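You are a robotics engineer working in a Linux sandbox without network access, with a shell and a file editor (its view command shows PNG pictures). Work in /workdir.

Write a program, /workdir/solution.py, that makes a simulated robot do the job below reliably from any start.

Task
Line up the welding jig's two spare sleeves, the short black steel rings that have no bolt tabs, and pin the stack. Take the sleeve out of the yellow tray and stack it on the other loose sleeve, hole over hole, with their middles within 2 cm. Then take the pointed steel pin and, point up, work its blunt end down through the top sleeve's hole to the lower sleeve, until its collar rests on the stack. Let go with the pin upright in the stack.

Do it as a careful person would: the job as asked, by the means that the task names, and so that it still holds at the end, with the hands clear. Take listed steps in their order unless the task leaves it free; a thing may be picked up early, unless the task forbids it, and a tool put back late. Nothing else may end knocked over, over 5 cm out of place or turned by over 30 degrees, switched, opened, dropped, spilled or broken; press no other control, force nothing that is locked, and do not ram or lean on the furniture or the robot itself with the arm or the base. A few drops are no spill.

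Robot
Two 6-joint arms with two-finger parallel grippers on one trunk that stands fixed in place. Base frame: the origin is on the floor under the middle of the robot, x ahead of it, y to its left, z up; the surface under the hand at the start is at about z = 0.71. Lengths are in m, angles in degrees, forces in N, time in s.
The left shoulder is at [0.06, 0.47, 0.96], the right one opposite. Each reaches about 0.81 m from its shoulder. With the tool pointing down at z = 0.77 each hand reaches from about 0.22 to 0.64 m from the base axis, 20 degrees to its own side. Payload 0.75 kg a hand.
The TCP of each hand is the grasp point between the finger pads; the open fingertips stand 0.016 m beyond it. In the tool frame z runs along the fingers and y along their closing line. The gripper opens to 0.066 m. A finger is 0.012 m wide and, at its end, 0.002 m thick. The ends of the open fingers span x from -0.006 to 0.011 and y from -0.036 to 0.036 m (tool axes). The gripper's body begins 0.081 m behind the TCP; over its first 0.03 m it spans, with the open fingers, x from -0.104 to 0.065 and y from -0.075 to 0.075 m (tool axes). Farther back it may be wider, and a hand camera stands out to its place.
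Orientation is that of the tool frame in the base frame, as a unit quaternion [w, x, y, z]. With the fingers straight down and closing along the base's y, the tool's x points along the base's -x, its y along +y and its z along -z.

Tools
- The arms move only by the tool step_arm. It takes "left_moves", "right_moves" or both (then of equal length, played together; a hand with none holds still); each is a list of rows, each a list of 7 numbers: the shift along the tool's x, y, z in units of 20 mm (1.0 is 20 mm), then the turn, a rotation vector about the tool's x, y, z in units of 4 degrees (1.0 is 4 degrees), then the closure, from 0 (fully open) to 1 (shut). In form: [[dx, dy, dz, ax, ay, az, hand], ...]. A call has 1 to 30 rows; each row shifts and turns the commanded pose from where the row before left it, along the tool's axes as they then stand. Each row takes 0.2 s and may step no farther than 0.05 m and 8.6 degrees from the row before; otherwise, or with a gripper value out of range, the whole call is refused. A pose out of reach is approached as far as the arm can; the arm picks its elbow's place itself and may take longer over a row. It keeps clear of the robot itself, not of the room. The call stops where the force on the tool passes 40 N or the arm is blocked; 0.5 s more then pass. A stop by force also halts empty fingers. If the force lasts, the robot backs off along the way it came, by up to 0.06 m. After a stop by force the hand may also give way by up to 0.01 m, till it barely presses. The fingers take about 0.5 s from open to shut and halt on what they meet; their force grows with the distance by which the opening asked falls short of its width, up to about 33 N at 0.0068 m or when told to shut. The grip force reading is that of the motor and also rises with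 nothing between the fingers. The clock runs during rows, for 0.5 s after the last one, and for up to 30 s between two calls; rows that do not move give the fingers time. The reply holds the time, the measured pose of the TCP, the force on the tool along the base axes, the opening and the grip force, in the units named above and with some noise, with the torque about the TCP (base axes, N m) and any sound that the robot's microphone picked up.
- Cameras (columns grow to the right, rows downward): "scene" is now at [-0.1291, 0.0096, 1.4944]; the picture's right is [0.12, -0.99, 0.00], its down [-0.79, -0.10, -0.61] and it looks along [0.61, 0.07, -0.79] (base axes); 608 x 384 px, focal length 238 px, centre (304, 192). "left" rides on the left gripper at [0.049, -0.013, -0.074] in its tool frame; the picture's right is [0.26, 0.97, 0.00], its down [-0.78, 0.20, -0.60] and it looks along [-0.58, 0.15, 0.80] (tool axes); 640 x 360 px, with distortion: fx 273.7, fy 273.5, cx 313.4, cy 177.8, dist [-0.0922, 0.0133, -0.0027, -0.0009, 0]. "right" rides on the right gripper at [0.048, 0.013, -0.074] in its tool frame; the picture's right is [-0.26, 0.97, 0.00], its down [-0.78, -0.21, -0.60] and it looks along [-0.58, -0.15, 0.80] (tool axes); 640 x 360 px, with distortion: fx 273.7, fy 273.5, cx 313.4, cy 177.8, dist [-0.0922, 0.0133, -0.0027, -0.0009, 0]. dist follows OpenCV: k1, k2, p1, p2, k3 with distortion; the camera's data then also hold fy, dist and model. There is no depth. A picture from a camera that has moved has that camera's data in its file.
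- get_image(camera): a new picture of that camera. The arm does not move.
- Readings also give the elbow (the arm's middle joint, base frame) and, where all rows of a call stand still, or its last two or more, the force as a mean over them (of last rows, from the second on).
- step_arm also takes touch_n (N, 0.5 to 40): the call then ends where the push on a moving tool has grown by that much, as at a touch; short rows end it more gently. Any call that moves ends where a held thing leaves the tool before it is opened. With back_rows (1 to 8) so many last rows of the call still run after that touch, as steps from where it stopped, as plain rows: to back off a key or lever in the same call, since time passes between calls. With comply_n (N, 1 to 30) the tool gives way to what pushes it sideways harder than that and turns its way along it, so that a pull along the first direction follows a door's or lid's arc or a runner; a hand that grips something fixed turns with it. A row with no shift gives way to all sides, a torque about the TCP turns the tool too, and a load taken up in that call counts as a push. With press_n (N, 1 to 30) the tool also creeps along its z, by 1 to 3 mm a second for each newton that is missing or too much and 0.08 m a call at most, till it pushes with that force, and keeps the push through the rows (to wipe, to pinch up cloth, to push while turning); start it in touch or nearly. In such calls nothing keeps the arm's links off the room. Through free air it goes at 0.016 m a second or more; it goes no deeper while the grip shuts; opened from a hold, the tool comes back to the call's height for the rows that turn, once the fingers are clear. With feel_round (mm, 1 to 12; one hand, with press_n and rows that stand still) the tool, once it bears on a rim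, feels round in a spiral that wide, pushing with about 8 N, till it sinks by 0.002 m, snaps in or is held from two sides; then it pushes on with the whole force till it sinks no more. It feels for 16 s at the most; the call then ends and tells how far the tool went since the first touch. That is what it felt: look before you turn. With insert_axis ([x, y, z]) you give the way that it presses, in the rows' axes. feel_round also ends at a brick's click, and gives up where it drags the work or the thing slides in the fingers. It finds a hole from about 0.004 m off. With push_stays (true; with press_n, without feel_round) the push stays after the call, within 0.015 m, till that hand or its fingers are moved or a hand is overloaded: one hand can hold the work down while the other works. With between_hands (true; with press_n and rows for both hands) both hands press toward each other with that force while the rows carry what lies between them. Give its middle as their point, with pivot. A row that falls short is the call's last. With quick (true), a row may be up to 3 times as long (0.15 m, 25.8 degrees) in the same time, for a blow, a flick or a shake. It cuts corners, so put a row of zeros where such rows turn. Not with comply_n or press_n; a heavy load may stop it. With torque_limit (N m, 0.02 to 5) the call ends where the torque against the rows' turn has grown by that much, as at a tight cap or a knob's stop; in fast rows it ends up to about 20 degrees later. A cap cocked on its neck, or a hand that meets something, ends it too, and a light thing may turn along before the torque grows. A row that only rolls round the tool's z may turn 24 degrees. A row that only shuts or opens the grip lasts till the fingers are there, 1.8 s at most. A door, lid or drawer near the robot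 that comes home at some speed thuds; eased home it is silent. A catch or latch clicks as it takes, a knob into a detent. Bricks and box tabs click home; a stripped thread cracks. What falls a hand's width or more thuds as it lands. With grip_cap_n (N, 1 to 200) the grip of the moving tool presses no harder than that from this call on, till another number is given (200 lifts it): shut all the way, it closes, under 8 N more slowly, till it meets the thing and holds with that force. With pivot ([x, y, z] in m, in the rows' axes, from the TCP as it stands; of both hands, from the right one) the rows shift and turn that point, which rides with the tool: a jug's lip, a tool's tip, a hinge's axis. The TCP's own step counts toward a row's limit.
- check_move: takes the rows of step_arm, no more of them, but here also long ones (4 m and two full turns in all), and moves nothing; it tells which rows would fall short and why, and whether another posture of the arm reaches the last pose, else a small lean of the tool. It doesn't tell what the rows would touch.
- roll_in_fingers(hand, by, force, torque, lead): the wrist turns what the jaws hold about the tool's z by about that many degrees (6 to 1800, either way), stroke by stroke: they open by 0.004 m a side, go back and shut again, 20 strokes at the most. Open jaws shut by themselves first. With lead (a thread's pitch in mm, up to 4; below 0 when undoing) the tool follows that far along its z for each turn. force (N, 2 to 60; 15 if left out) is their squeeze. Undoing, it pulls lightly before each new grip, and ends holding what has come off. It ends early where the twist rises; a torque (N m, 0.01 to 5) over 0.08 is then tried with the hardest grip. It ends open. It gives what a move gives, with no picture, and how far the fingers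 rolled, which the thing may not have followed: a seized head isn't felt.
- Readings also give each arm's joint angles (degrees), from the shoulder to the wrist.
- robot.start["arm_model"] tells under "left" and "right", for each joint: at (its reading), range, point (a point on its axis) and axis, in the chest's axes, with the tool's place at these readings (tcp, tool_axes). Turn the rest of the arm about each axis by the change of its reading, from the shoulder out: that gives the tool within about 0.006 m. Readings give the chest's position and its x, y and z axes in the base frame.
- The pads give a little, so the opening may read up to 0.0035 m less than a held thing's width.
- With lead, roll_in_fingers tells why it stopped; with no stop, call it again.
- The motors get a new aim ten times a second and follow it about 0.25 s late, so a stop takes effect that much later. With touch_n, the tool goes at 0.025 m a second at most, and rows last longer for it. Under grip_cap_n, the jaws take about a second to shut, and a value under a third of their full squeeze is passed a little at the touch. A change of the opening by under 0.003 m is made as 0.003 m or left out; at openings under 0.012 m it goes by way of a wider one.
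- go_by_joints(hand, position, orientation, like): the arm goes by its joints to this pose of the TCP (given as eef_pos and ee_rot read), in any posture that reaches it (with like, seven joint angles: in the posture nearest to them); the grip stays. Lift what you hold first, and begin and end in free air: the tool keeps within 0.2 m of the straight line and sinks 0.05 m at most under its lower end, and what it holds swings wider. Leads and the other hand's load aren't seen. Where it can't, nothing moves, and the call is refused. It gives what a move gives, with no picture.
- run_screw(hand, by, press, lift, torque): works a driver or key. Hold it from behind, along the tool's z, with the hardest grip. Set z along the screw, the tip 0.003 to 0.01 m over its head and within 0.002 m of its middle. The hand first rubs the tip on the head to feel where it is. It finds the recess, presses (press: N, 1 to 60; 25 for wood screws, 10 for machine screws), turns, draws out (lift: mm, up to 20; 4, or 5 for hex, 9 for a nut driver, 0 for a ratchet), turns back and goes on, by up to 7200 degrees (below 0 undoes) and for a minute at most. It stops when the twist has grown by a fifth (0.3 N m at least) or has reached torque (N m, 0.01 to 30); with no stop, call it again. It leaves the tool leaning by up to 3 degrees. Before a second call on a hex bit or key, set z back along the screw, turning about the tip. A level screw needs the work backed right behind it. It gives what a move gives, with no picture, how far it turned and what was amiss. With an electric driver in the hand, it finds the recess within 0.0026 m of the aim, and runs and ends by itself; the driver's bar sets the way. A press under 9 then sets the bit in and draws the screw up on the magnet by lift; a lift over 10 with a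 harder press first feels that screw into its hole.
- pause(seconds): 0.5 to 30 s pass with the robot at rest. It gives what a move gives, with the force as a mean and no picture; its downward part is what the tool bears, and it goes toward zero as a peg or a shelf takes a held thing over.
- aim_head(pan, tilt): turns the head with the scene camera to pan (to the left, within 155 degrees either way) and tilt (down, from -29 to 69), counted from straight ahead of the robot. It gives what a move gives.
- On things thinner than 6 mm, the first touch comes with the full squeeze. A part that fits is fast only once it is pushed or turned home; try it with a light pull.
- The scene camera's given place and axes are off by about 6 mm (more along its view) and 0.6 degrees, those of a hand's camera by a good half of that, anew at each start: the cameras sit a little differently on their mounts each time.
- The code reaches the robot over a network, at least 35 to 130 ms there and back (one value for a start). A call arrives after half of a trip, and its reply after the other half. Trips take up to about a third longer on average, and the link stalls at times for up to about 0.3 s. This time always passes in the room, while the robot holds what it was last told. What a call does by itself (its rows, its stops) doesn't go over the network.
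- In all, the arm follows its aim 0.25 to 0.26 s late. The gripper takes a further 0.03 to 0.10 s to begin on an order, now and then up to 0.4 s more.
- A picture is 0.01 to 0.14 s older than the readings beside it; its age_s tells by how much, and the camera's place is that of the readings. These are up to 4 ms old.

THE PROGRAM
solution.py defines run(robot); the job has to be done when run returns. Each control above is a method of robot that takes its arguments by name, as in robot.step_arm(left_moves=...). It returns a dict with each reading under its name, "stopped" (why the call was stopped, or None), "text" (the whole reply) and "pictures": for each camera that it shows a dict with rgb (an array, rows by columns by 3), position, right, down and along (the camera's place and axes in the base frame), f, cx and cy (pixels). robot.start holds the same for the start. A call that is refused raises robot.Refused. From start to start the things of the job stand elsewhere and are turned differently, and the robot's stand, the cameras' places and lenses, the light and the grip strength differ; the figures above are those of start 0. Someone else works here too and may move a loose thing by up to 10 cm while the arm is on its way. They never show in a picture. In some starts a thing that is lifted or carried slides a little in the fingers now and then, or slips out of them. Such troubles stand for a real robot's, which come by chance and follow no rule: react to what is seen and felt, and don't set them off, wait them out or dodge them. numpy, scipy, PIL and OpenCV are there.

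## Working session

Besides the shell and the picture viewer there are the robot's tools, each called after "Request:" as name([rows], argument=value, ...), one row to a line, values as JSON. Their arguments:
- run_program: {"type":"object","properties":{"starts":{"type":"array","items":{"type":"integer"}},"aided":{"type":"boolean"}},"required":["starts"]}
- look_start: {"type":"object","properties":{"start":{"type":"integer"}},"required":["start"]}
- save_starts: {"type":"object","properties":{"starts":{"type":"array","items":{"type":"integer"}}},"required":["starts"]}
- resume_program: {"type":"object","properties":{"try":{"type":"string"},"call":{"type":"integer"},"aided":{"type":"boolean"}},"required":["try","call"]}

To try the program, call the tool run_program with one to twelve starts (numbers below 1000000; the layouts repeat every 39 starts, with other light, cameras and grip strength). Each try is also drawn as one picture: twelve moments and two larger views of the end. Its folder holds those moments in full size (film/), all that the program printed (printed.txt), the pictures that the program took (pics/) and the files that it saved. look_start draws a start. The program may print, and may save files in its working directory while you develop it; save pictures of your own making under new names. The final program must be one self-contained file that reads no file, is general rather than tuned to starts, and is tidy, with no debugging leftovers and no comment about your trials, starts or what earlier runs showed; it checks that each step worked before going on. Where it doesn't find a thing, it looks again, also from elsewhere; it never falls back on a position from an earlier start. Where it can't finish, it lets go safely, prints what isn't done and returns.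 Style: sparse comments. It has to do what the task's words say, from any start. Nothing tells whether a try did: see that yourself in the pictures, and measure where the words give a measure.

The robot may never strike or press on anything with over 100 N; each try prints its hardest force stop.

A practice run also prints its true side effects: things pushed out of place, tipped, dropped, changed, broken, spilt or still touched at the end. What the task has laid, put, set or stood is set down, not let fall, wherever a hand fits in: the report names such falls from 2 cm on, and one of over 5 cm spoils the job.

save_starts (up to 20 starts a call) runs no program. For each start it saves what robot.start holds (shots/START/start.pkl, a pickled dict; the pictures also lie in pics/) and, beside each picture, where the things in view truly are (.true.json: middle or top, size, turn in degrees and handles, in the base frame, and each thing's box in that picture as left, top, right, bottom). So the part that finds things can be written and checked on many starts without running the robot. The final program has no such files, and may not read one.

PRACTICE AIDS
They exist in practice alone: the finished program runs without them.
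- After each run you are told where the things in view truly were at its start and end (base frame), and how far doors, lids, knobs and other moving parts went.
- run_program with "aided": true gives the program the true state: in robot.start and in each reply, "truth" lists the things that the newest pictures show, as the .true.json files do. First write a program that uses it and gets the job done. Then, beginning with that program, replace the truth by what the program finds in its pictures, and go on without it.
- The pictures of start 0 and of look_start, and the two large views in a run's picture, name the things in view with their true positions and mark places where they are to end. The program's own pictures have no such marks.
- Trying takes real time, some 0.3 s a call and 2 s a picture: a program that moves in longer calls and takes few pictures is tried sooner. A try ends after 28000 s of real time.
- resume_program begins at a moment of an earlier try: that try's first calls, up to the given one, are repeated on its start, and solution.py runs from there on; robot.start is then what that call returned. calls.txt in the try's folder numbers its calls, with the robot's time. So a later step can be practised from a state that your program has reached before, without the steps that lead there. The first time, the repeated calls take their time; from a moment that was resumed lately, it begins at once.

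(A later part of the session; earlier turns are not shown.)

```bash
cd /workdir && cat src/b_hand.py
```

```text
class Hand:
    """One arm with its camera. Moves are commanded as changes from the measured joint angles."""

    JOINTS = [0, 1, 3, 4, 5, 6]
    REACH = 0.596

    def __init__(self, robot, side):
        self.robot, self.side = robot, side
        self.mirror = 1 if side == "left" else -1
        model, chest = robot.start["arm_model"][side], np.array(robot.start["chest position"])
        self.zero = np.radians(model["at"])[self.JOINTS]
        self.limits = np.radians(model["range"])[self.JOINTS]
        self.pivots = np.array(model["point"])[self.JOINTS] + chest
        self.axes = unit(np.array(model["axis"])[self.JOINTS])
        self.tcp = frame(model["tcp"] + chest, Rotation.from_matrix(np.array(model["tool_axes"]).T).as_matrix())
        self.shoulder, self.wrist_length = self.pivots[1], norm(self.tcp[:3, 3] - self.pivots[4])
        self.bias, self.closure = np.zeros(6), 0.0
        self.note(robot.start)
        self.command = self.joints.copy()
        self.mount = inverse(self.pose) @ camera_pose(robot.start["pictures"][side])
        self.calibrated, self.view, self.free_lag = False, None, 0.4 * DEG

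    def forward(self, joints, jacobian=False):
        pose, axes, pivots = np.eye(4), [], []
        for axis, pivot, angle in zip(self.axes, self.pivots, joints - self.zero):
            axes.append(pose[:3, :3] @ axis)
            pivots.append(apply(pose, pivot))
            pose = pose @ turn_about(pivot, axis * angle)
        pose = pose @ self.tcp
        if jacobian:
            return pose, np.c_[np.cross(axes, pose[:3, 3] - np.array(pivots)), axes].T
        return pose

    def note(self, reply):
        w, x, y, z = reply[self.side + "_ee_rot"]
        read = frame(reply[self.side + "_eef_pos"], Rotation.from_quat([x, y, z, w]).as_matrix())
        joints = np.radians(reply[self.side + "_joint angles"])[self.JOINTS]
        pose, jacobian = self.forward(joints, True)
        weight = np.repeat([20.0, 3.0], 3)
        system = np.vstack([jacobian * weight[:, None], np.eye(6)])
        self.joints = joints + np.linalg.lstsq(system, np.r_[difference(read, pose) * weight, np.zeros(6)])[0]
        self.gap = reply[self.side + "_grip_width"]

    @property
    def pose(self):
        return self.forward(self.joints + self.bias)

    def bearing(self, point):
        return np.arctan2(point[1] - self.shoulder[1], point[0] - self.shoulder[0])

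    def solve(self, pose):
        """True joint angles for a pose, with the elbow up and the wrist bent forward; None if out of reach."""
        wrist = apply(pose, -UP * self.wrist_length)
        if norm(wrist - self.shoulder) > self.REACH + 0.006:
            return None
        joints = np.array([-self.bearing(wrist), 0.5, 1.5, 0.0, 0.8, 0.0])
        joints[5] = wrap(joints[0] + np.arctan2(-pose[0, 1], pose[1, 1]))
        for _ in range(40):
            now, jacobian = self.forward(joints, True)
            error = difference(pose, now)
            if np.abs(error).max() < 1e-5:
                if joints[4] < 0:
                    joints[3:] = joints[3:] * [1, -1, 1] + [np.pi, 0, np.pi]
                joints = wrap(joints)
                return joints if np.all(np.abs(joints - self.limits.mean(1)) < np.ptp(self.limits, 1) / 2 - 0.1) else None
            step = np.linalg.solve(jacobian.T @ jacobian + 1e-6 * np.eye(6), jacobian.T @ error)
            joints += step * min(1, 0.4 / np.abs(step).max())
        return None

    def rows(self, path):
        poses = [self.forward(joints) for joints in path]
        steps = [inverse(a) @ b for a, b in zip(poses, poses[1:])]
        return [[*(s[:3, 3] / 0.02).tolist(), *(rotvec(s[:3, :3]) / (4 * DEG)).tolist(), self.closure] for s in steps]

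    def send(self, path):
        """Command these joint angles, one set a row."""
        for first in range(0, len(path), 30):
            piece = [self.command, *path[first:first + 30]]
            reply = self.robot.step_arm(**{self.side + "_moves": self.rows(piece)})
            self.note(reply)
            self.command = piece[-1]
            if reply["stopped"] or "out of reach" in reply["text"] or np.abs(self.command - self.joints).max() > 8 * DEG:
                self.command = self.joints.copy()
                raise Trouble(f"the {self.side} arm did not get there: {reply['stopped'] or 'out of reach'}")

    @property
    def lag(self):
        """How far the shoulder trails its command: free_lag as it sinks freely, more as the hand bears down."""
        return self.command[1] - self.joints[1]

    def slack(self, joints):
        """The change of lag that friction asks for before the shoulder reverses; it grows with the arm's weight."""
        return 4.2 * DEG * level_distance(self.forward(joints)[:3, 3], self.shoulder) - 0.2 * DEG

    def play(self, goals, pace=0.03):
        """Go by the joints through true joint angles, at most pace a row."""
        path, now, way = [self.command], self.joints + self.bias, 0
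        for goal in goals:
            lag, step = path[-1][1] - (now - self.bias)[1], goal - now
            if abs(step[1]) > 0.03 * DEG:
                way = np.sign(step[1])
                taut = self.free_lag - (0.25 * DEG if way > 0 else self.slack(now))
                if (taut - lag) * way > 0.05 * DEG:
                    path.append(path[-1] + np.eye(6)[1] * np.clip(taut - lag, -3.2 * DEG, 3.2 * DEG))
            sizes = np.abs(self.rows(np.linspace(path[-1], path[-1] + step, 9)))
            count = 8 * max(norm_max(sizes[:, :3]) * 0.02 / pace, norm_max(sizes[:, 3:6]) * 4 / 7)
            path += list(np.linspace(path[-1], path[-1] + step, int(count) + 2)[1:])
            now = goal
        before = self.joints
        self.send(path[1:] + path[-1:])
        if way > 0 and self.joints[1] - before[1] > 0.15 * DEG:
            self.free_lag = self.lag

    def route(self, poses):
        goals = [self.solve(pose) for pose in poses]
        if any(goal is None for goal in goals):
            raise Trouble(f"a pose is out of the {self.side} arm's reach")
        return goals

    def go(self, *poses, pace=0.03):
        self.play(self.route(poses), pace)

    def accepts(self, poses, margin=0.005):
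        """Whether the robot finds the way through these poses clear of itself, with a margin to its deck."""
        path = [self.command]
        for pose in poses:
            goal = self.solve(frame([-margin, 0, -margin / 2]) @ pose)
            if goal is None:
                return False
            path += list(np.linspace(path[-1], goal - self.bias, 30 // len(poses) + 1)[1:])
        return "every row is in reach" in self.robot.check_move(**{self.side + "_moves": self.rows(path)})["text"]

    def error(self, goal, point):
        return difference(goal @ frame(point), self.pose @ frame(point))

    def nudge(self, goal, point, least=-np.inf):
        """One feedback step of a point of the tool toward its goal; the shoulder sinks by least or more."""
        pose, jacobian = self.forward(self.joints + self.bias, True)
        jacobian[:3] += np.cross(jacobian[3:].T, pose[:3, :3] @ point).T
        weight = 1 / np.array([0.0003, 0.0003, 0.0005, 0.6 * DEG, 0.6 * DEG, 2 * DEG])
        target = self.error(goal, point) * [0.7, 0.7, 1, 0.5, 0.5, 0.5] * weight
        bounds = (np.where(np.arange(6) == 1, least, -np.inf), np.inf)
        system = np.vstack([jacobian * weight[:, None], np.eye(6) / DEG])
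        step = lsq_linear(system, np.r_[target, np.zeros(6)], bounds, method="bvls").x
        self.play([self.joints + self.bias + step], 0.01)

    def move(self, goal, point=PAD, tolerance=LOOSE):
        """Go to a pose and work a point of the tool to within a tolerance of its place."""
        if np.abs(self.error(goal, point) / LOOSE).max() > 1.5:
            self.go(goal, pace=0.015)
        for _ in range(8):
            if np.abs(self.error(goal, point) / tolerance).max() < 1:
                break
            self.nudge(goal, point)

    def rise(self, level):
        if self.pose[2, 3] < level:
            self.go(raised(self.pose, level - self.pose[2, 3]), pace=0.02)

    def park(self):
        self.rise(TABLE + 0.17)
        self.go(frame((0.3, 0.4 * self.mirror, 1.0), leaning(0, 0)))

    def lift(self, point, height):
        """Raise a point of the tool along the vertical."""
        start = self.pose
        for _ in range(40):
            risen = -self.error(start, point)[2]
            if risen > height:
                return
            self.nudge(raised(start, risen + np.clip(risen / 2, 0.002, 0.005)), point)
        raise Trouble("the hand does not rise")

    def sink(self, goal, point, depth):
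        """Lower a point of the tool along the vertical through its goal, at most by depth beyond it.

        Returns the height over the goal at which it stopped, or bore on something.
        """
        height, stall = -self.error(goal, point)[2], 0.0
        for _ in range(80):
            if height < -depth or stall > (0.005 if height < 0.002 else 0.012):
                break
            step = max(np.clip(height / 5, 0.001, 0.003), stall / 3)
            self.nudge(raised(goal, height - step), point, 0.05 * DEG)
            height, before = -self.error(goal, point)[2], height
            stall = max(stall + step - 2.5 * (before - height), 0.0)
        return height

    def grip(self, opening):
        """Ease the shoulder, so that the hand stays put, and set the fingers."""
        eased = self.command - np.eye(6)[1] * max(self.lag - self.free_lag + 0.4 * DEG, 0)
        self.send([eased])
        self.closure = float(1 - opening / OPENING)
        self.send([eased] * 5)

    def look(self):
        self.view = View(self.robot.get_image(camera=self.side)["pictures"][self.side], self)
        return self.view

    def find_fingers(self, views):
        """Shift the camera on its mount till the open fingers lie where the pictures show them."""
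        brightest = np.max([view.grey for view in views], axis=0)
        lines = FINGER_EDGES * [1, self.mirror, 1]
        points = np.linspace(lines[:, 0], lines[:, 1], 30, axis=1)
        for reach in (30, 20, 8, 3, 3):
            def pixels(shift):
                return views[0].pixels(apply(inverse(frame(shift) @ self.mount), points))
            now = pixels(np.zeros(3))
            normals = unit(np.gradient(now, axis=1))[..., ::-1].reshape(-1, 2) * [1, -1] * -self.mirror
            gaps, weights = find_edges(brightest, now.reshape(-1, 2), normals, np.ones(len(normals)), reach)
            fit = least_squares(lambda s: weights * (np.sum((pixels(s) - now).reshape(-1, 2) * normals, 1) - gaps),
                                np.zeros(3), x_scale=1e-3, loss="soft_l1")
            self.mount = frame(fit.x) @ self.mount
        return np.mean(np.abs(fit.fun) < 2)

    def calibrate(self, views):
        """Find the joint biases and the camera's skew that make the pictures agree with one another."""
        if self.find_fingers(views) < 0.6:
            return False
        sift, matcher = cv2.SIFT_create(1200, contrastThreshold=0.012), cv2.BFMatcher()
        features, pairs = [], []
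        for view in views:
            view.refresh()
            free = 1 - cv2.dilate(view.fingers, np.ones((11, 11), np.uint8))
            points, codes = sift.detectAndCompute(cv2.cvtColor(view.rgb, cv2.COLOR_RGB2GRAY), free)
            features.append((view.rays(cv2.KeyPoint_convert(points) - 0.25), codes) if len(points) > 10 else None)
        for i, j in zip(*np.triu_indices(len(views), 1)):
            if features[i] is None or features[j] is None:
                continue
            found = matcher.knnMatch(features[i][1], features[j][1], k=2)
            found = np.array([(a.queryIdx, a.trainIdx) for a, b in found if a.distance < 0.72 * b.distance])
            if len(found) >= 12:
                pairs.append((i, j, features[i][0][found[:, 0]], features[j][0][found[:, 1]]))
        if len(pairs) < len(views):
            return False
        spread = np.array([0.1, 0.3, 0.3, 2.5, 3.0, 4.0, 0.4, 0.4, 0.4]) * DEG
        mount = self.mount

        def misfit(x):
            skewed = turn_about(FINGERTIP, x[6:] * spread[6:]) @ mount
            poses = [self.forward(view.joints + x[:6] * spread[:6]) @ skewed for view in views]
            errors = []
            for i, j, a, b in pairs:
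                between = inverse(poses[i]) @ poses[j]
                essential = np.cross(between[:3, 3], between[:3, :3].T).T
                eb, ea = b @ essential.T, a @ essential
                errors.append(np.sum(a * eb, 1) / np.linalg.norm(np.c_[eb[:, :2], ea[:, :2]], axis=1))
            return np.concatenate(errors) * views[0].focal[0]

        def cost(x, width):
            scaled = misfit(x) / width
            return np.r_[0.3 * scaled / np.sqrt(1 + scaled ** 2), x]

        x = np.zeros(9)
        for width in (12, 4, 1.5, 0.7):
            x = least_squares(cost, x, args=(width,), max_nfev=15).x
        self.bias, self.mount = x[:6] * spread[:6], turn_about(FINGERTIP, x[6:] * spread[6:]) @ mount
        for view in views:
            view.refresh()
        self.calibrated = np.sum(np.abs(misfit(x)) < 1.5) > 20 * len(views)
        return self.calibrated
```

```bash
cd /workdir && cat src/c_scene.py
```

```text
def evidence(views, points, layer, parts=()):
    """The mean of a layer ("dark" or "yellow") at points over the views that show them, and its weight."""
    total, weight = 0.0, 1e-6
    for view in views:
        seen = apply(inverse(view.pose), points)
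        share = view.shows(seen, view.mask(parts)) * np.clip((0.55 - np.linalg.norm(seen, axis=-1)) / 0.2, 0, 1)
        total, weight = total + share * sample(getattr(view, layer), view.pixels(seen)), weight + share
    return total / weight, weight


class TopView:
    """A layer of the pictures as it would look from above, if all of it lay at one height over the bench."""

    CELL = 0.002
    X, Y = np.mgrid[-23:24, -23:24] * CELL

    def __init__(self, views, layer, centre, span, height, parts=()):
        steps = np.arange(-span, span, self.CELL)
        self.grid = np.stack(np.meshgrid(centre[0] + steps, centre[1] + steps, [TABLE + height]), axis=-1)[:, :, 0].swapaxes(0, 1)
        self.values, weight = evidence(views, self.grid, layer, parts)
        self.known = np.minimum(weight, 1.0) * (self.grid[..., 0] > DECK_EDGE)

    def mean(self, region):
        """The mean over a region of (X, Y) around each place; what is unseen counts as zero in part."""
        kernel = region.astype(float)
        return cv2.filter2D(self.values * self.known, -1, kernel) / (cv2.filter2D(self.known, -1, kernel) + 0.1 * kernel.sum())

    def peaks(self, score, least, count):
        cells = np.argwhere((score == cv2.dilate(score, np.ones((13, 13)))) & (score > least))
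        return sorted(map(tuple, cells), key=lambda cell: -score[cell])[:count]


def dark_spots(views, centre, span, height, radius, parts, count):
    """Places where a dark thing of about this radius stands out, best first."""
    top = TopView(views, "dark", centre, span, height, parts)
    distance = np.hypot(top.X, top.Y) / radius
    score = top.mean(distance <= 1) - top.mean((distance >= 1.5) & (distance <= 2.2))
    return [top.grid[cell] for cell in top.peaks(score, 0.25, count)]


def dark_bands(views, centre, span, parts):
    """Places where a thin dark band crosses something lighter, as on a lying pin, each with its direction."""
    top = TopView(views, "shade", centre, span, 0.02, parts)
    yaws, scores = np.arange(0, 180, 15) * DEG, []
    for yaw in yaws:
        along, across = top.X * np.cos(yaw) + top.Y * np.sin(yaw), np.abs(top.Y * np.cos(yaw) - top.X * np.sin(yaw))
        sides = np.minimum(*(top.mean((np.abs(along - end) < 0.006) & (across < 0.007)) for end in (-0.012, 0.012)))
        scores.append(sides / (top.mean((np.abs(along) < 0.0025) & (across < 0.011)) + 0.05) * (top.known > 0.5))
    return [(top.grid[cell], yaws[np.argmax(scores, axis=0)[cell]]) for cell in top.peaks(np.max(scores, axis=0), 1.1, 10)]


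def agreement(part, views, others=(), doubt=1e-6):
    """How well the part matches in the single views, each a few millimetres off; doubt counts as so many misses."""
    matches = [copy(part).fit([view], 0.003, 0.001, reach=4, others=others) for view in views
               if norm(view.pose[:3, 3] - part.foot) < 0.45 and part.share_shown(view, others) > 0.6]
    return sum(matches) / (len(matches) + doubt)


def find_rings(views):
    """The sleeves and bushes that stand on the bench, and the pin that stands in one of them, if any."""
    rings, pins = [], []
    for spot in dark_spots(views, (0.45, 0.05), 0.4, 0.016, SLEEVE_RADIUS, (), 16):
        near = [view for view in views if norm(view.pose[:3, 3] - spot) < 0.45]
        ring = Part(SLEEVE, frame(spot - 0.015 * UP))
        ring.fit(near, along=0.002, reach=14)
        pin = Part(PIN, ring.pose.copy(), COLLAR_TOP)
        pin.fit(near, 0.004, 0.002, reach=6)
        pin.match = agreement(pin, near, doubt=1)
        inside = [pin] if pin.match > 0.55 else []
        if (agreement(ring, near, inside) > (0.4 if inside else 0.65) and abs(ring.middle[2] - spot[2]) < 0.012
                and all(norm(ring.foot - other.foot) > 0.03 for other in rings)):
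            rings.append(ring)
            pins += inside
    return rings, max(pins, key=lambda pin: pin.match, default=None)


def surroundings(ring, views, layer, parts):
    """A layer's values on the bench close around a ring, and away from the other parts."""
    points = ring.foot + np.vstack([circle(radius, 0.005, 90) for radius in np.arange(0.023, 0.0345, 0.001)])
    values, weight = evidence(views, points[None], layer, [ring, *parts])
    apart = [np.linalg.norm(points - part.foot, axis=1) > 0.038 for part in parts if level_distance(part.foot, ring.foot) > 0.03]
    return values[0][np.all([weight[0] > 0.2, *apart], axis=0)]


def has_tabs(ring, views, parts):
    """Whether black bolt tabs lie around a ring, or too little is seen there to tell."""
    shades = surroundings(ring, views, "shade", parts)
    return len(shades) < 350 or np.percentile(shades, 3) < 0.42 * np.median(shades)


def in_tray(ring, views, parts):
    yellow = surroundings(ring, views, "yellow", parts)
    return len(yellow) > 100 and yellow.mean() > 0.6


def face_contrast(sleeve, views, others):
    """How much lighter the end taken for the top is than its hole; a sleeve's underside is open and dark."""
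    ratios, weights = [1.7], [0.01]
    for view in views:
        facing = unit(view.pose[:3, 3] - sleeve.at(SLEEVE_HEIGHT)) @ sleeve.axis
        if facing > 0.15 and sleeve.share_shown(view, others) > 0.8:
            seen = copy(sleeve)
            seen.fit([view], 0.003, 0.001, reach=4, others=others)
            rims = apply(seen.pose, np.array([circle(0.0145, SLEEVE_HEIGHT), circle(0.005, SLEEVE_HEIGHT)]))
            face, hole = np.percentile(sample(view.shade, view.project(rims)), 30, axis=1) + 0.02
            ratios.append(face / hole)
            weights.append(facing)
    return np.average(ratios, weights=weights)


def right_way_round(sleeve, views, others):
    """The sleeve, or the same one end for end, whichever has its top face where the pictures show it."""
    other = Part(SLEEVE, sleeve.pose @ frame(UP * SLEEVE_HEIGHT, rot([np.pi, 0, 0])))
    other.match = sleeve.match
    return max(sleeve, other, key=lambda part: face_contrast(part, views, others))


def guesses(shape, views, centre, span, others):
    """Where a part of this shape may be: on the bench any way up, or in or on one of the other rings."""
    def placed(point, height, yaw=0.0, tilt=0.0, sunk=0.0):
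        axes = rot(UP * yaw) @ rot([0, tilt, 0])
        return Part(shape, frame(point - height * axes[:, 2], axes), sunk)

    rings = [ring for ring in others if ring.shape is SLEEVE and ring.upright and not ring.holder]
    for ring in rings:
        if level_distance(ring.foot, centre) < span:
            yield placed(ring.at(SLEEVE_HEIGHT), 0, sunk=SEAM)
            if shape is PIN:
                yield placed(ring.foot, 0, sunk=COLLAR_TOP)
    if shape is PIN:
        for spot in dark_spots(views, centre, span, 0.033, 0.013, others, 5):
            yield placed(spot, 0.033)
        for (spot, yaw), back in product(dark_bands(views, centre, span, others), (0, np.pi)):
            yield placed(spot - 0.006 * UP, 0.033, yaw + back, 98 * DEG)
    else:
        for spot in dark_spots(views, centre, span, 0.02, SLEEVE_RADIUS, others, 8):
            yield placed(spot, 0.018)
            yield from (placed(spot, 0.015, yaw * DEG, 90 * DEG) for yaw in range(0, 180, 30))
        for spot in dark_spots(views, centre, span, 0.045, SLEEVE_RADIUS, others, 3):
            yield placed(spot, 0.015, sunk=SEAM)


def sightings(shape, views, centre, span, others):
    """Parts of this shape that the pictures show within span of the centre, besides the others; best first."""
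    found = []
    for part in guesses(shape, views, centre, span, others):
        hiding = part.hidden_by(others)
        near = sorted(views, key=lambda view: norm(view.pose[:3, 3] - part.middle))
        near = [view for view in near if part.share_shown(view, hiding) > 0.6][:4]
        along, tilt = (0.003, 0.1 * DEG) if part.upright else (0.01, 15 * DEG)
        if len(near) < 2 or part.fit(near, 0.01, along, tilt, 14, hiding) < 0.3:
            continue
        part.match = agreement(part, near, hiding)
        if part.match < 0.5 or any(other.shape is shape and norm(other.middle - part.middle) < 0.024 for other in others):
            continue
        if shape is PIN or part.sunk or not part.upright or not has_tabs(part, views, others):
            found.append(right_way_round(part, near, hiding) if shape is SLEEVE else part)
    return sorted(found, key=lambda part: -part.match - 0.2 * (part.sunk > 0 and part.match > 0.7))


def find_tray(views, inside):
    """Points on the walls of the yellow tray that lies around a point."""
    top = TopView(views, "yellow", inside, 0.22, 0.034)
    mask = cv2.morphologyEx(np.uint8((top.values > 0.7) & (top.known > 0.2)), cv2.MORPH_OPEN, np.ones((5, 5)))
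    outlines = cv2.findContours(mask, cv2.RETR_EXTERNAL, cv2.CHAIN_APPROX_NONE)[0]
    if not outlines:
        raise Trouble("the yellow tray was not found")
    box = cv2.boxPoints(cv2.minAreaRect(max(outlines, key=cv2.contourArea)))
    corners = np.c_[box[:, ::-1] * top.CELL, np.zeros(4)] + top.grid[0, 0]
    rim = np.linspace(corners, np.roll(corners, 1, axis=0), 30).reshape(-1, 3)
    inner = rim + 0.009 * unit(corners.mean(0) - rim)
    return np.vstack([rim, inner, inner - 0.015 * UP])


def free_spot(views, obstacles, hand, other):
    """A bare place on the bench that one hand reaches with ease, and the other at all."""
    top = TopView(views, "shade", (0.45, 0.0), 0.25, 0.0)
    distance = np.hypot(top.X, top.Y)
    rough = np.abs(top.mean(distance < 0.003) - top.mean(distance < 0.01)) > 0.06
    room = cv2.distanceTransform(np.uint8(~rough & (top.known > 0.5)), cv2.DIST_L2, 5)[::5, ::5].ravel() * top.CELL
    spots = top.grid[::5, ::5].reshape(-1, 3)
    room = np.minimum(room + 0.02, cdist(spots[:, :2], obstacles[:, :2]).min(axis=1))
    near, far = cdist([hand.shoulder[:2], other.shoulder[:2]], spots[:, :2])
    return spots[np.argmax(np.minimum(room, 0.08) - 0.2 * np.abs(near - 0.48) - 0.3 * np.maximum(far - 0.66, 0)
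                           - 0.5 * np.maximum(0.33 - spots[:, 0], 0))]
```

```bash
cd /workdir && sed -n 1,400p src/d_job.py
```

```text
# Poses (x, y, z, heading, lean) of the left tool that sweep the bench and vary every wrist joint.
SWEEP = [(0.38, 0.17, 0.91, 0, -25), (0.36, 0.15, 0.94, 10, -30), (0.42, 0.14, 0.91, -35, 30),
         (0.41, 0.14, 0.88, -60, -10), (0.24, 0.01, 0.88, -10, -15), (0.29, 0.03, 0.90, -110, -20),
         (0.37, 0.04, 0.88, -115, -15), (0.36, -0.03, 0.87, -120, 30), (0.37, 0.08, 0.87, -105, 30),
         (0.38, 0.31, 0.88, -150, -25), (0.39, 0.34, 0.91, -145, -25), (0.33, 0.27, 0.89, -110, -20)]
SLEEVE_GRIP, PIN_GRIP = 0.017, 0.0525
SLIDES = [(0, 5), (0, 12), (0.006, 12), (0.012, 12), (0.018, 12), (0.006, 30)]  # depth, and search width in pixels
ROUNDS = 36


def pad_at(point, axes):
    return frame(point - axes @ PAD, axes)


def hold_for(part, lean):
    """A hold is a part's pose in the tool frame; this one comes of gripping it, standing, with this lean."""
    return inverse(pad_at(UP * (PIN_GRIP if part.shape is PIN else SLEEVE_GRIP), leaning(0, lean)))


def lean_of(hold):
    """The lean of the tool at which a part, so held, is upright."""
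    return np.arctan2(-hold[0, 2], -hold[2, 2])


def width_of(part, hold):
    return 0.018 if part.shape is PIN else SLEEVE_HEIGHT if abs(hold[1, 2]) > 0.7 else 2 * SLEEVE_RADIUS


def standing(hold, foot, heading):
    """The tool's pose that stands a part, so held, upright on a point."""
    axes = leaning(heading, lean_of(hold))
    axes = rot(turn_between(axes @ hold[:3, 2], UP)) @ axes
    return frame(foot - axes @ hold[:3, 3], axes)


def clearance(tool, points, opening=OPENING):
    """About the least distance from the hand to the points, negative if they are inside it."""
    local = np.c_[apply(inverse(tool), points), np.ones(len(points))]
    local[:, 1] = np.abs(local[:, 1])
    pieces = ((local - [0, opening / 2, 0, 0], FINGER_FACES), (local, PALM_FACES), (local, BODY_FACES))
    return min((where @ faces.T).max(axis=1).min() for where, faces in pieces)


def rests(part, ring, height, play):
    """Whether a part stands with its foot at this height of a ring, on its axis to within the play."""
    return (not part.holder and part.upright and level_distance(part.foot, ring.foot) < play
            and abs(part.foot[2] - ring.at(height)[2]) < 0.006)


class Job:
    def __init__(self, robot):
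        self.hand, self.idle = Hand(robot, "left"), Hand(robot, "right")
        self.upper = self.lower = self.pin = self.held = self.trouble = None
        self.tray, self.far_limit = np.array([TABLE * UP]), 0.48
        self.bushes, self.lost, self.overview = [], [], []

    def things(self, *without):
        parts = (self.pin, self.upper, self.lower, *self.bushes)
        return [part for part in parts if part and part not in without and part not in self.lost]

    def obstacles(self, *without):
        return np.vstack([self.tray] + [part.points()[::4] for part in self.things(self.held, *without)])

    # Looking

    def sweep(self):
        hand, views = self.hand, []
        hand.rise(TABLE + 0.15)
        self.idle.park()
        for x, y, z, heading, lean in SWEEP:
            hand.go(frame((x, y * hand.mirror, z), leaning(heading * DEG * hand.mirror, lean * DEG)))
            views.append(hand.look())
        if not hand.calibrated and not hand.calibrate(views):
            raise Trouble("the hand's camera could not be calibrated")
        return views

    def viewpoint(self, points, options):
        """Of these (cost, pose) options, the best for seeing the points that the hand can get to, or None."""
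        view, ranked = copy(self.hand.view), []
        mask = view.mask([self.held] if self.held else [])
        for cost, pose in options:
            view.pose = pose @ self.hand.mount
            ranked.append((cost - view.shows(apply(inverse(view.pose), points), mask).mean(), len(ranked), pose))
        return next((pose for cost, _, pose in sorted(ranked)
                     if cost < -0.1 and self.clear([pose]) and self.hand.accepts([pose], 0.01) and self.way_to(pose)), None)

    def look_around(self, point):
        """Pictures of the bench around a point, from as many sides as the hand gets to."""
        hand, views = self.hand, [self.hand.look()]
        area = point * [1, 1, 0] + np.vstack([circle(radius, TABLE + 0.02, 12) for radius in (0.02, 0.05, 0.1)])
        for heading in hand.bearing(point) + np.arange(150, -151, -60) * DEG * hand.mirror:
            way = np.array([np.cos(heading), np.sin(heading)])
            poses = [frame([*point[:2] - back * way, TABLE + 0.14], leaning(heading, lean * DEG))
                     for back, lean in product((0.0, 0.06, 0.12, 0.18), (-10, 5, 20, 35))]
            pose = self.viewpoint(area, [(level_distance(pose[:3, 3], point), pose) for pose in poses
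                                         if DECK_EDGE + 0.04 < pose[0, 3] < self.far_limit])
            if pose is not None:
                self.travel(pose)
                views.append(hand.look())
        return views

    def survey(self):
        """Find the sleeves, the pin and the tray; pictures from farther out are added if the sweep is not enough."""
        views = self.overview = self.sweep()
        for closer in ((0.42, -0.1, TABLE), (0.55, 0.15, TABLE), (0.33, 0.2, TABLE), None):
            rings, pin = find_rings(views)
            if pin:
                parts = [pin, *rings]
                plain = [ring for ring in rings if norm(ring.foot - pin.foot) > 0.02 and not has_tabs(ring, views, parts)]
                inside = [ring for ring in plain if in_tray(ring, views, parts)]
                outside = [ring for ring in plain if ring not in inside]
                if inside and outside:
                    break
            if closer is None:
                raise Trouble("the sleeves and the pin were not all found")
            views += self.look_around(np.array(closer))
        self.tray, self.far_limit = find_tray(views, inside[0].foot), pin.foot[0] + 0.05  # the jig rises behind the pin
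        self.upper, self.lower, self.pin = inside[0], outside[0], pin
        self.bushes = [ring for ring in rings if ring not in (self.upper, self.lower)]

    def search(self, part):
        """Look for a part around the place where it was last seen, and then all over the bench."""
        views = self.look_around(part.middle)
        for span in (0.2, 0.4):
            views = views + self.sweep() if span > 0.2 else views
            for guess in sightings(part.shape, views, part.middle, span, self.things())[:2]:
                close = self.look_around(guess.middle) if norm(guess.middle - part.middle) > 0.03 else views
                found = sightings(part.shape, close, guess.middle, 0.06, self.things())
                if found and found[0].match > 0.65:
                    part.local, part.sunk = found[0].local, found[0].sunk
                    self.lost.remove(part)
                    if part is self.upper and part.sunk and level_distance(part.foot, self.lower.foot) > 0.025:
                        self.lower.local = frame(part.foot - SLEEVE_HEIGHT * UP)
                    elif in_tray(part, close, self.things(part)):
                        self.tray = find_tray(close, part.foot)
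                    return
        raise Trouble("a part was not found again")

    def track(self, part, view, reach):
        """Measure a part on the bench afresh, and tell whether it is close to where it was."""
        fitted, others = copy(part), part.hidden_by(self.things())
        shown = part.share_shown(view, others)
        if shown < 0.08:
            return True
        along, tilt = 0.005, 3 * DEG
        if part.upright:
            fitted.local = turn_about(part.foot, turn_between(part.axis, UP)) @ part.local
            along, tilt = 0.003 if shown > 0.6 else 0.0002, (1.0 if part.shape is PIN else 0.1) * DEG
        if fitted.fit([view], 0.01, along, tilt, reach, others) > 0.5:
            part.local = fitted.local
        return fitted.match > 0.5

    def follow(self, view, reach, part, *beneath):
        """Track a part, which has to be seen, and the ones that bear it."""
        if not self.track(part, view, reach):
            self.lost.append(part)
            raise Trouble("a part is not where it was")
        for other in beneath:
            self.track(other, view, 8)

    def track_held(self, view, *behind):
        """Measure how the held part sits in the fingers; it may have slid down or swung in them."""
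        part, best = self.held, None
        slides = [(frame(-depth * view.tool[2, :3]), reach) for depth, reach in SLIDES]
        swings = [(turn_about(PAD, [0, angle * DEG, 0]), 20) for angle in range(20, 360, 20)]
        for moves, enough in ((slides, 0.5), (swings, 0.65)):
            for move, reach in moves:
                fitted = copy(part)
                fitted.local = move @ part.local
                fitted.fit([view], 0.003, 0.005, (1 if part.sunk else 4) * DEG, reach, behind)
                if best is None or fitted.match > best.match + 0.05:
                    best = fitted
                if best.match > 0.85:
                    break
            if best.match > enough:
                if not behind or norm_max(best.points() - part.points()) > 0.0007:
                    part.local = best.local
                return
        raise BadHold("the held part is not where it was in the fingers")

    # Planning

    def strain(self, pose, obstacles, width):
        """How awkward it is to come to a pose along the fingers and to rise from it; None if it can't be done."""
        hand, poses = self.hand, [pose, backed(pose, 0.035), backed(pose, 0.07), raised(pose, 0.06)]
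        room = min(apply(pose, BODY)[:, 2].min() - TABLE, *(clearance(p, obstacles, width + 0.014) for p in poses))
        stretch = max(norm(backed(p, hand.wrist_length)[:3, 3] - hand.shoulder) for p in poses)
        if room < -0.003 or stretch > hand.REACH:
            return None
        joints = [hand.solve(p) for p in poses[:1] + poses[2:]]
        if any(q is None or q[4] < 13 * DEG for q in joints):
            return None
        return ((joints[0][5] / (50 * DEG)) ** 2 + (max(28 * DEG - min(q[4] for q in joints), 0) / (10 * DEG)) ** 2
                + (max(stretch - 0.555, 0) / 0.012) ** 2 + (max(0.014 - room, 0) / 0.005) ** 2)

    def allowed(self, pose):
        return self.hand.accepts([raised(backed(pose, 0.07), 0.08), backed(pose, 0.07), pose, raised(pose, 0.06)], 0.012)

    def postures(self, part, hold, foot, toward):
        """Headings from which a part, so held, can be stood on a point, with their costs, best first."""
        obstacles, found = self.obstacles(part), []
        obstacles = obstacles[np.linalg.norm((obstacles - foot)[:, :2], axis=1) > 0.024]
        for heading in self.hand.bearing(foot) + np.arange(-180, 180, 10) * DEG:
            cost = self.strain(standing(hold, foot, heading), obstacles, width_of(part, hold))
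            if cost is not None:
                found.append((cost + (0 if toward is None else (wrap(heading - toward) / (25 * DEG)) ** 2), heading))
        return sorted(found)

    def plan(self, part, holds, feet, toward=None):
        """The best of these holds for standing a part on all the points, with a heading for the first; or None."""
        options = [(hold, [self.postures(part, hold, foot, toward) for foot in feet]) for hold in holds]
        while options := [option for option in options if all(option[1])]:
            hold, lists = min(options, key=lambda option: sum(found[0][0] for found in option[1])
                              + ((lean_of(option[0]) - 23 * DEG) / (10 * DEG)) ** 2)
            for foot, found in zip(feet, lists):
                if not self.allowed(standing(hold, foot, found[0][1])):
                    found.pop(0)
                    break
            else:
                return hold, lists[0][0][1]
        return None

    def heading_for(self, hold, foot, toward=None):
        found = self.plan(self.held, [hold], [foot], toward)
        if not found:
            raise BadHold("no posture of the arm reaches the place")
        return found[1]

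    def standing_grip(self, part, destination):
        """The tool's pose for a grip on a standing part that also serves at its destination, or None."""
        found = self.plan(part, [hold_for(part, lean * DEG) for lean in range(14, 55, 4)], [part.foot, destination])
        return found and standing(found[0], part.foot, found[1])

    def righting_grip(self, part):
        """The tool's pose for the grip that brings a fallen part closest to upright, or None."""
        on_head, obstacles, options = part.axis[2] < -0.9, self.obstacles(part), []
        point = part.at(PIN_GRIP) if part.shape is PIN else part.middle
        point[2] = max(point[2], part.points()[:, 2].min() + 0.015)
        turns = range(0, 360, 15 if on_head else 180 if part.shape is PIN else 90)
        for turn, lean in product(turns, (-42, -36, -30, -15, 0, 15, 30, 36, 42, 48)):
            pose = pad_at(point, leaning(np.arctan2(part.axis[1], part.axis[0]) + turn * DEG, lean * DEG))
            hold = inverse(pose) @ part.pose
            cost, angle = self.strain(pose, obstacles, width_of(part, hold)), np.arccos(-hold[2, 2]) / DEG - 90 * on_head
            if cost is not None and (angle < 61 or not on_head):
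                options.append((cost + (((angle - 44) / 6) ** 2 if angle < 61 else 40), len(options), pose))
        return next((pose for _, _, pose in sorted(options) if self.allowed(pose)), None)

    def spare_place(self):
        return free_spot(self.overview, self.obstacles(), self.hand, self.idle)

    def clear(self, poses):
        """Whether the hand and its load keep clear of everything in these poses."""
        load = apply(self.held.local, np.vstack(self.held.pieces())[::4]) if self.held else FINGERTIP[None]
        carried, obstacles = np.vstack([apply(pose, load) for pose in poses]), self.obstacles()
        floor = np.where(carried[:, 0] < DECK_EDGE + 0.012, DECK_TOP + 0.02, TABLE + 0.05)
        return (np.all(carried[:, 2] > floor) and cdist(carried, obstacles).min() > 0.016
                and min(clearance(pose, obstacles) for pose in poses) > 0.015)

    def way_to(self, goal):
        """The poses over start and goal of the lowest way that clears everything, or None."""
        hand = self.hand
        for level in TABLE + np.arange(0.14 if self.lost or not self.pin else 0.07, 0.29, 0.015):
            poses = [raised(pose, max(level - pose[2, 3], 0)) for pose in (hand.pose, goal)]
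            ends = [hand.solve(pose) for pose in poses]
            if (all(joints is not None for joints in ends) and self.clear([hand.forward(q) for q in np.linspace(*ends, 24)])
                    and hand.accepts(poses + [goal])):
                return poses
        return None

    def travel(self, goal):
        poses = self.way_to(goal)
        if not poses:
            raise Trouble("there is no clear way")
        self.hand.move(poses[0])
        self.hand.go(poses[1], goal, pace=0.02 if self.held else 0.03)

    # Handling

    def grasp(self, part, pose):
        """Grip a part with the tool in this pose, following it by eye, and lift it clear."""
        hand, hold = self.hand, inverse(pose) @ part.pose
        if not hand.calibrated:
            self.sweep()
        self.travel(backed(pose, 0.07))
        hand.grip(width_of(part, hold) + 0.016)
        for distance, reach, tolerance in ((0.03, 20, LOOSE), (0.0, 8, SNUG), (0.0, 8, SNUG)):
            self.follow(hand.look(), reach, part)
            hand.move(backed(part.pose @ inverse(hold), distance), PAD, tolerance)
        hand.grip(0)
        part.hand_over(hand)
        self.held = part
        if abs(hand.gap - width_of(part, hold)) > 0.004:
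            self.let_go()
            raise Trouble("the grip missed")
        depth, part.sunk = SLEEVE_HEIGHT * (part.sunk == COLLAR_TOP), 0.0
        self.hoist(part.foot[2] + depth + 0.012)

    def take(self, part, destination=None):
        """Pick a part up with a hand that reaches its destination, or else with one that can pass it on."""
        for goal in (destination, destination, None, None):
            if part.upright:
                pose = self.standing_grip(part, self.spare_place() if goal is None else goal)
            else:
                pose = self.righting_grip(part)
            if pose is not None:
                return self.grasp(part, pose)
            self.hand.park()
            self.hand, self.idle = self.idle, self.hand
        raise Trouble("neither hand can grip the part")

    def hoist(self, level):
        """Raise the held part straight up till its foot is seen to be at this level."""
        hand, part = self.hand, self.held
        for _ in range(3):
            hand.lift(part.local[:3, 3], level - part.foot[2])
            self.track_held(hand.look())
            if part.foot[2] > level - 0.004:
                return
        raise Trouble("the part does not come up")

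    def line_up(self, ring, *beneath):
        """Bring the held part just over a ring, axis on axis; returns the tool's heading."""
        hand, part = self.hand, self.held
        heading = self.heading_for(part.local, ring.at(SLEEVE_HEIGHT))
        over = standing(part.local, ring.at(SLEEVE_HEIGHT + 0.035), heading)
        shifts = [rot(UP * heading) @ [-back, side, 0] for back, side in product((0, 0.02, 0.04, 0.06), np.arange(-4, 5) * 0.02)]
        vantage = self.viewpoint(ring.points(), [(2 * norm(shift), frame(shift) @ over) for shift in shifts])
        if vantage is None:
            raise BadHold("the ring cannot be seen past the held part")
        self.travel(vantage)
        for gap, reach, tolerance in ((0.016, 20, LOOSE), (0.006, 10, SNUG), (None, 6, None)):
            view = hand.look()
            self.track_held(view, *([ring] if part.shape is SLEEVE else []))
            self.follow(view, reach, ring, *beneath)
            if gap:
                hand.move(standing(part.local, ring.at(SLEEVE_HEIGHT + gap), heading), part.local[:3, 3], tolerance)
        return heading

    def seat(self, point, heading, sunk):
        """Lower the held part till it is felt and seen to rest with its foot on a point, and let go."""
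        hand, part = self.hand, self.held
        for _ in range(2):
            goal = standing(part.local, point, heading)
            height = hand.sink(goal, part.local[:3, 3], 0.006)
            if height < -0.006:
                break
            hand.nudge(raised(goal, height), part.local[:3, 3])
            part.sunk = sunk
            self.track_held(hand.look())
            if abs(part.foot[2] - point[2]) < 0.004:
                return self.let_go()
        part.sunk = 0.0
        raise Trouble("the part did not come to rest on its seat")

    def let_go(self):
        hand = self.hand
        self.held.hand_over(None)
        self.held = None
        hand.grip(OPENING)
        hand.move(backed(hand.pose, 0.04))

    def put_aside(self):
        """Set the held part on the bench: upright if the hold allows it, else lying with its foot outward."""
        hand, part, spot = self.hand, self.held, self.spare_place()
        hold, toward, lean = part.local, None, lean_of(part.local)
        limit = 61 * DEG if part.shape is PIN else 42 * DEG
        if abs(lean) > limit or abs(hold[1, 2]) > 0.7:
            if abs(hold[1, 2]) > 0.7:
                lean = 10 * DEG
            elif abs(lean) > 63 * DEG:
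                lean -= np.sign(lean) * 90 * DEG
            axes = leaning(0, np.clip(lean, -40 * DEG, 44 * DEG))
            points, axis = apply(hold, np.vstack(part.pieces())) @ axes.T, axes @ hold[:3, 2]
            hold = frame(np.r_[points[:, :2].mean(axis=0), points[:, 2].min()] @ axes, axes.T)
            toward = hand.bearing(spot) - np.arctan2(-axis[1], -axis[0]) if axis[2] < 0.7 else None
        heading = self.heading_for(hold, spot, toward)
        self.travel(standing(hold, spot + 0.03 * UP, heading))
        hand.sink(standing(hold, spot, heading), hold[:3, 3], 0.02)
        self.lost.append(part)
        self.let_go()

    # The job

    def stack(self):
        if not self.held:
            self.take(self.upper, self.lower.at(SLEEVE_HEIGHT))
        heading = self.line_up(self.lower)
        self.seat(self.lower.at(SLEEVE_HEIGHT), heading, SEAM)
        self.follow(self.hand.look(), 8, self.upper, self.lower)

    def insert(self):
        pin, upper, lower = self.pin, self.upper, self.lower
        if not self.held:
            self.take(pin, upper.at(SLEEVE_HEIGHT))
        heading = self.line_up(upper, lower)
        if self.hand.sink(standing(pin.local, upper.at(SLEEVE_HEIGHT), heading), pin.local[:3, 3], 0.008) > -0.007:
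            raise Trouble("the pin missed the hole")
        self.seat(upper.foot * UP + lower.foot * [1, 1, 0], heading, COLLAR_TOP)
        self.follow(self.hand.look(), 8, pin, upper, lower)
```

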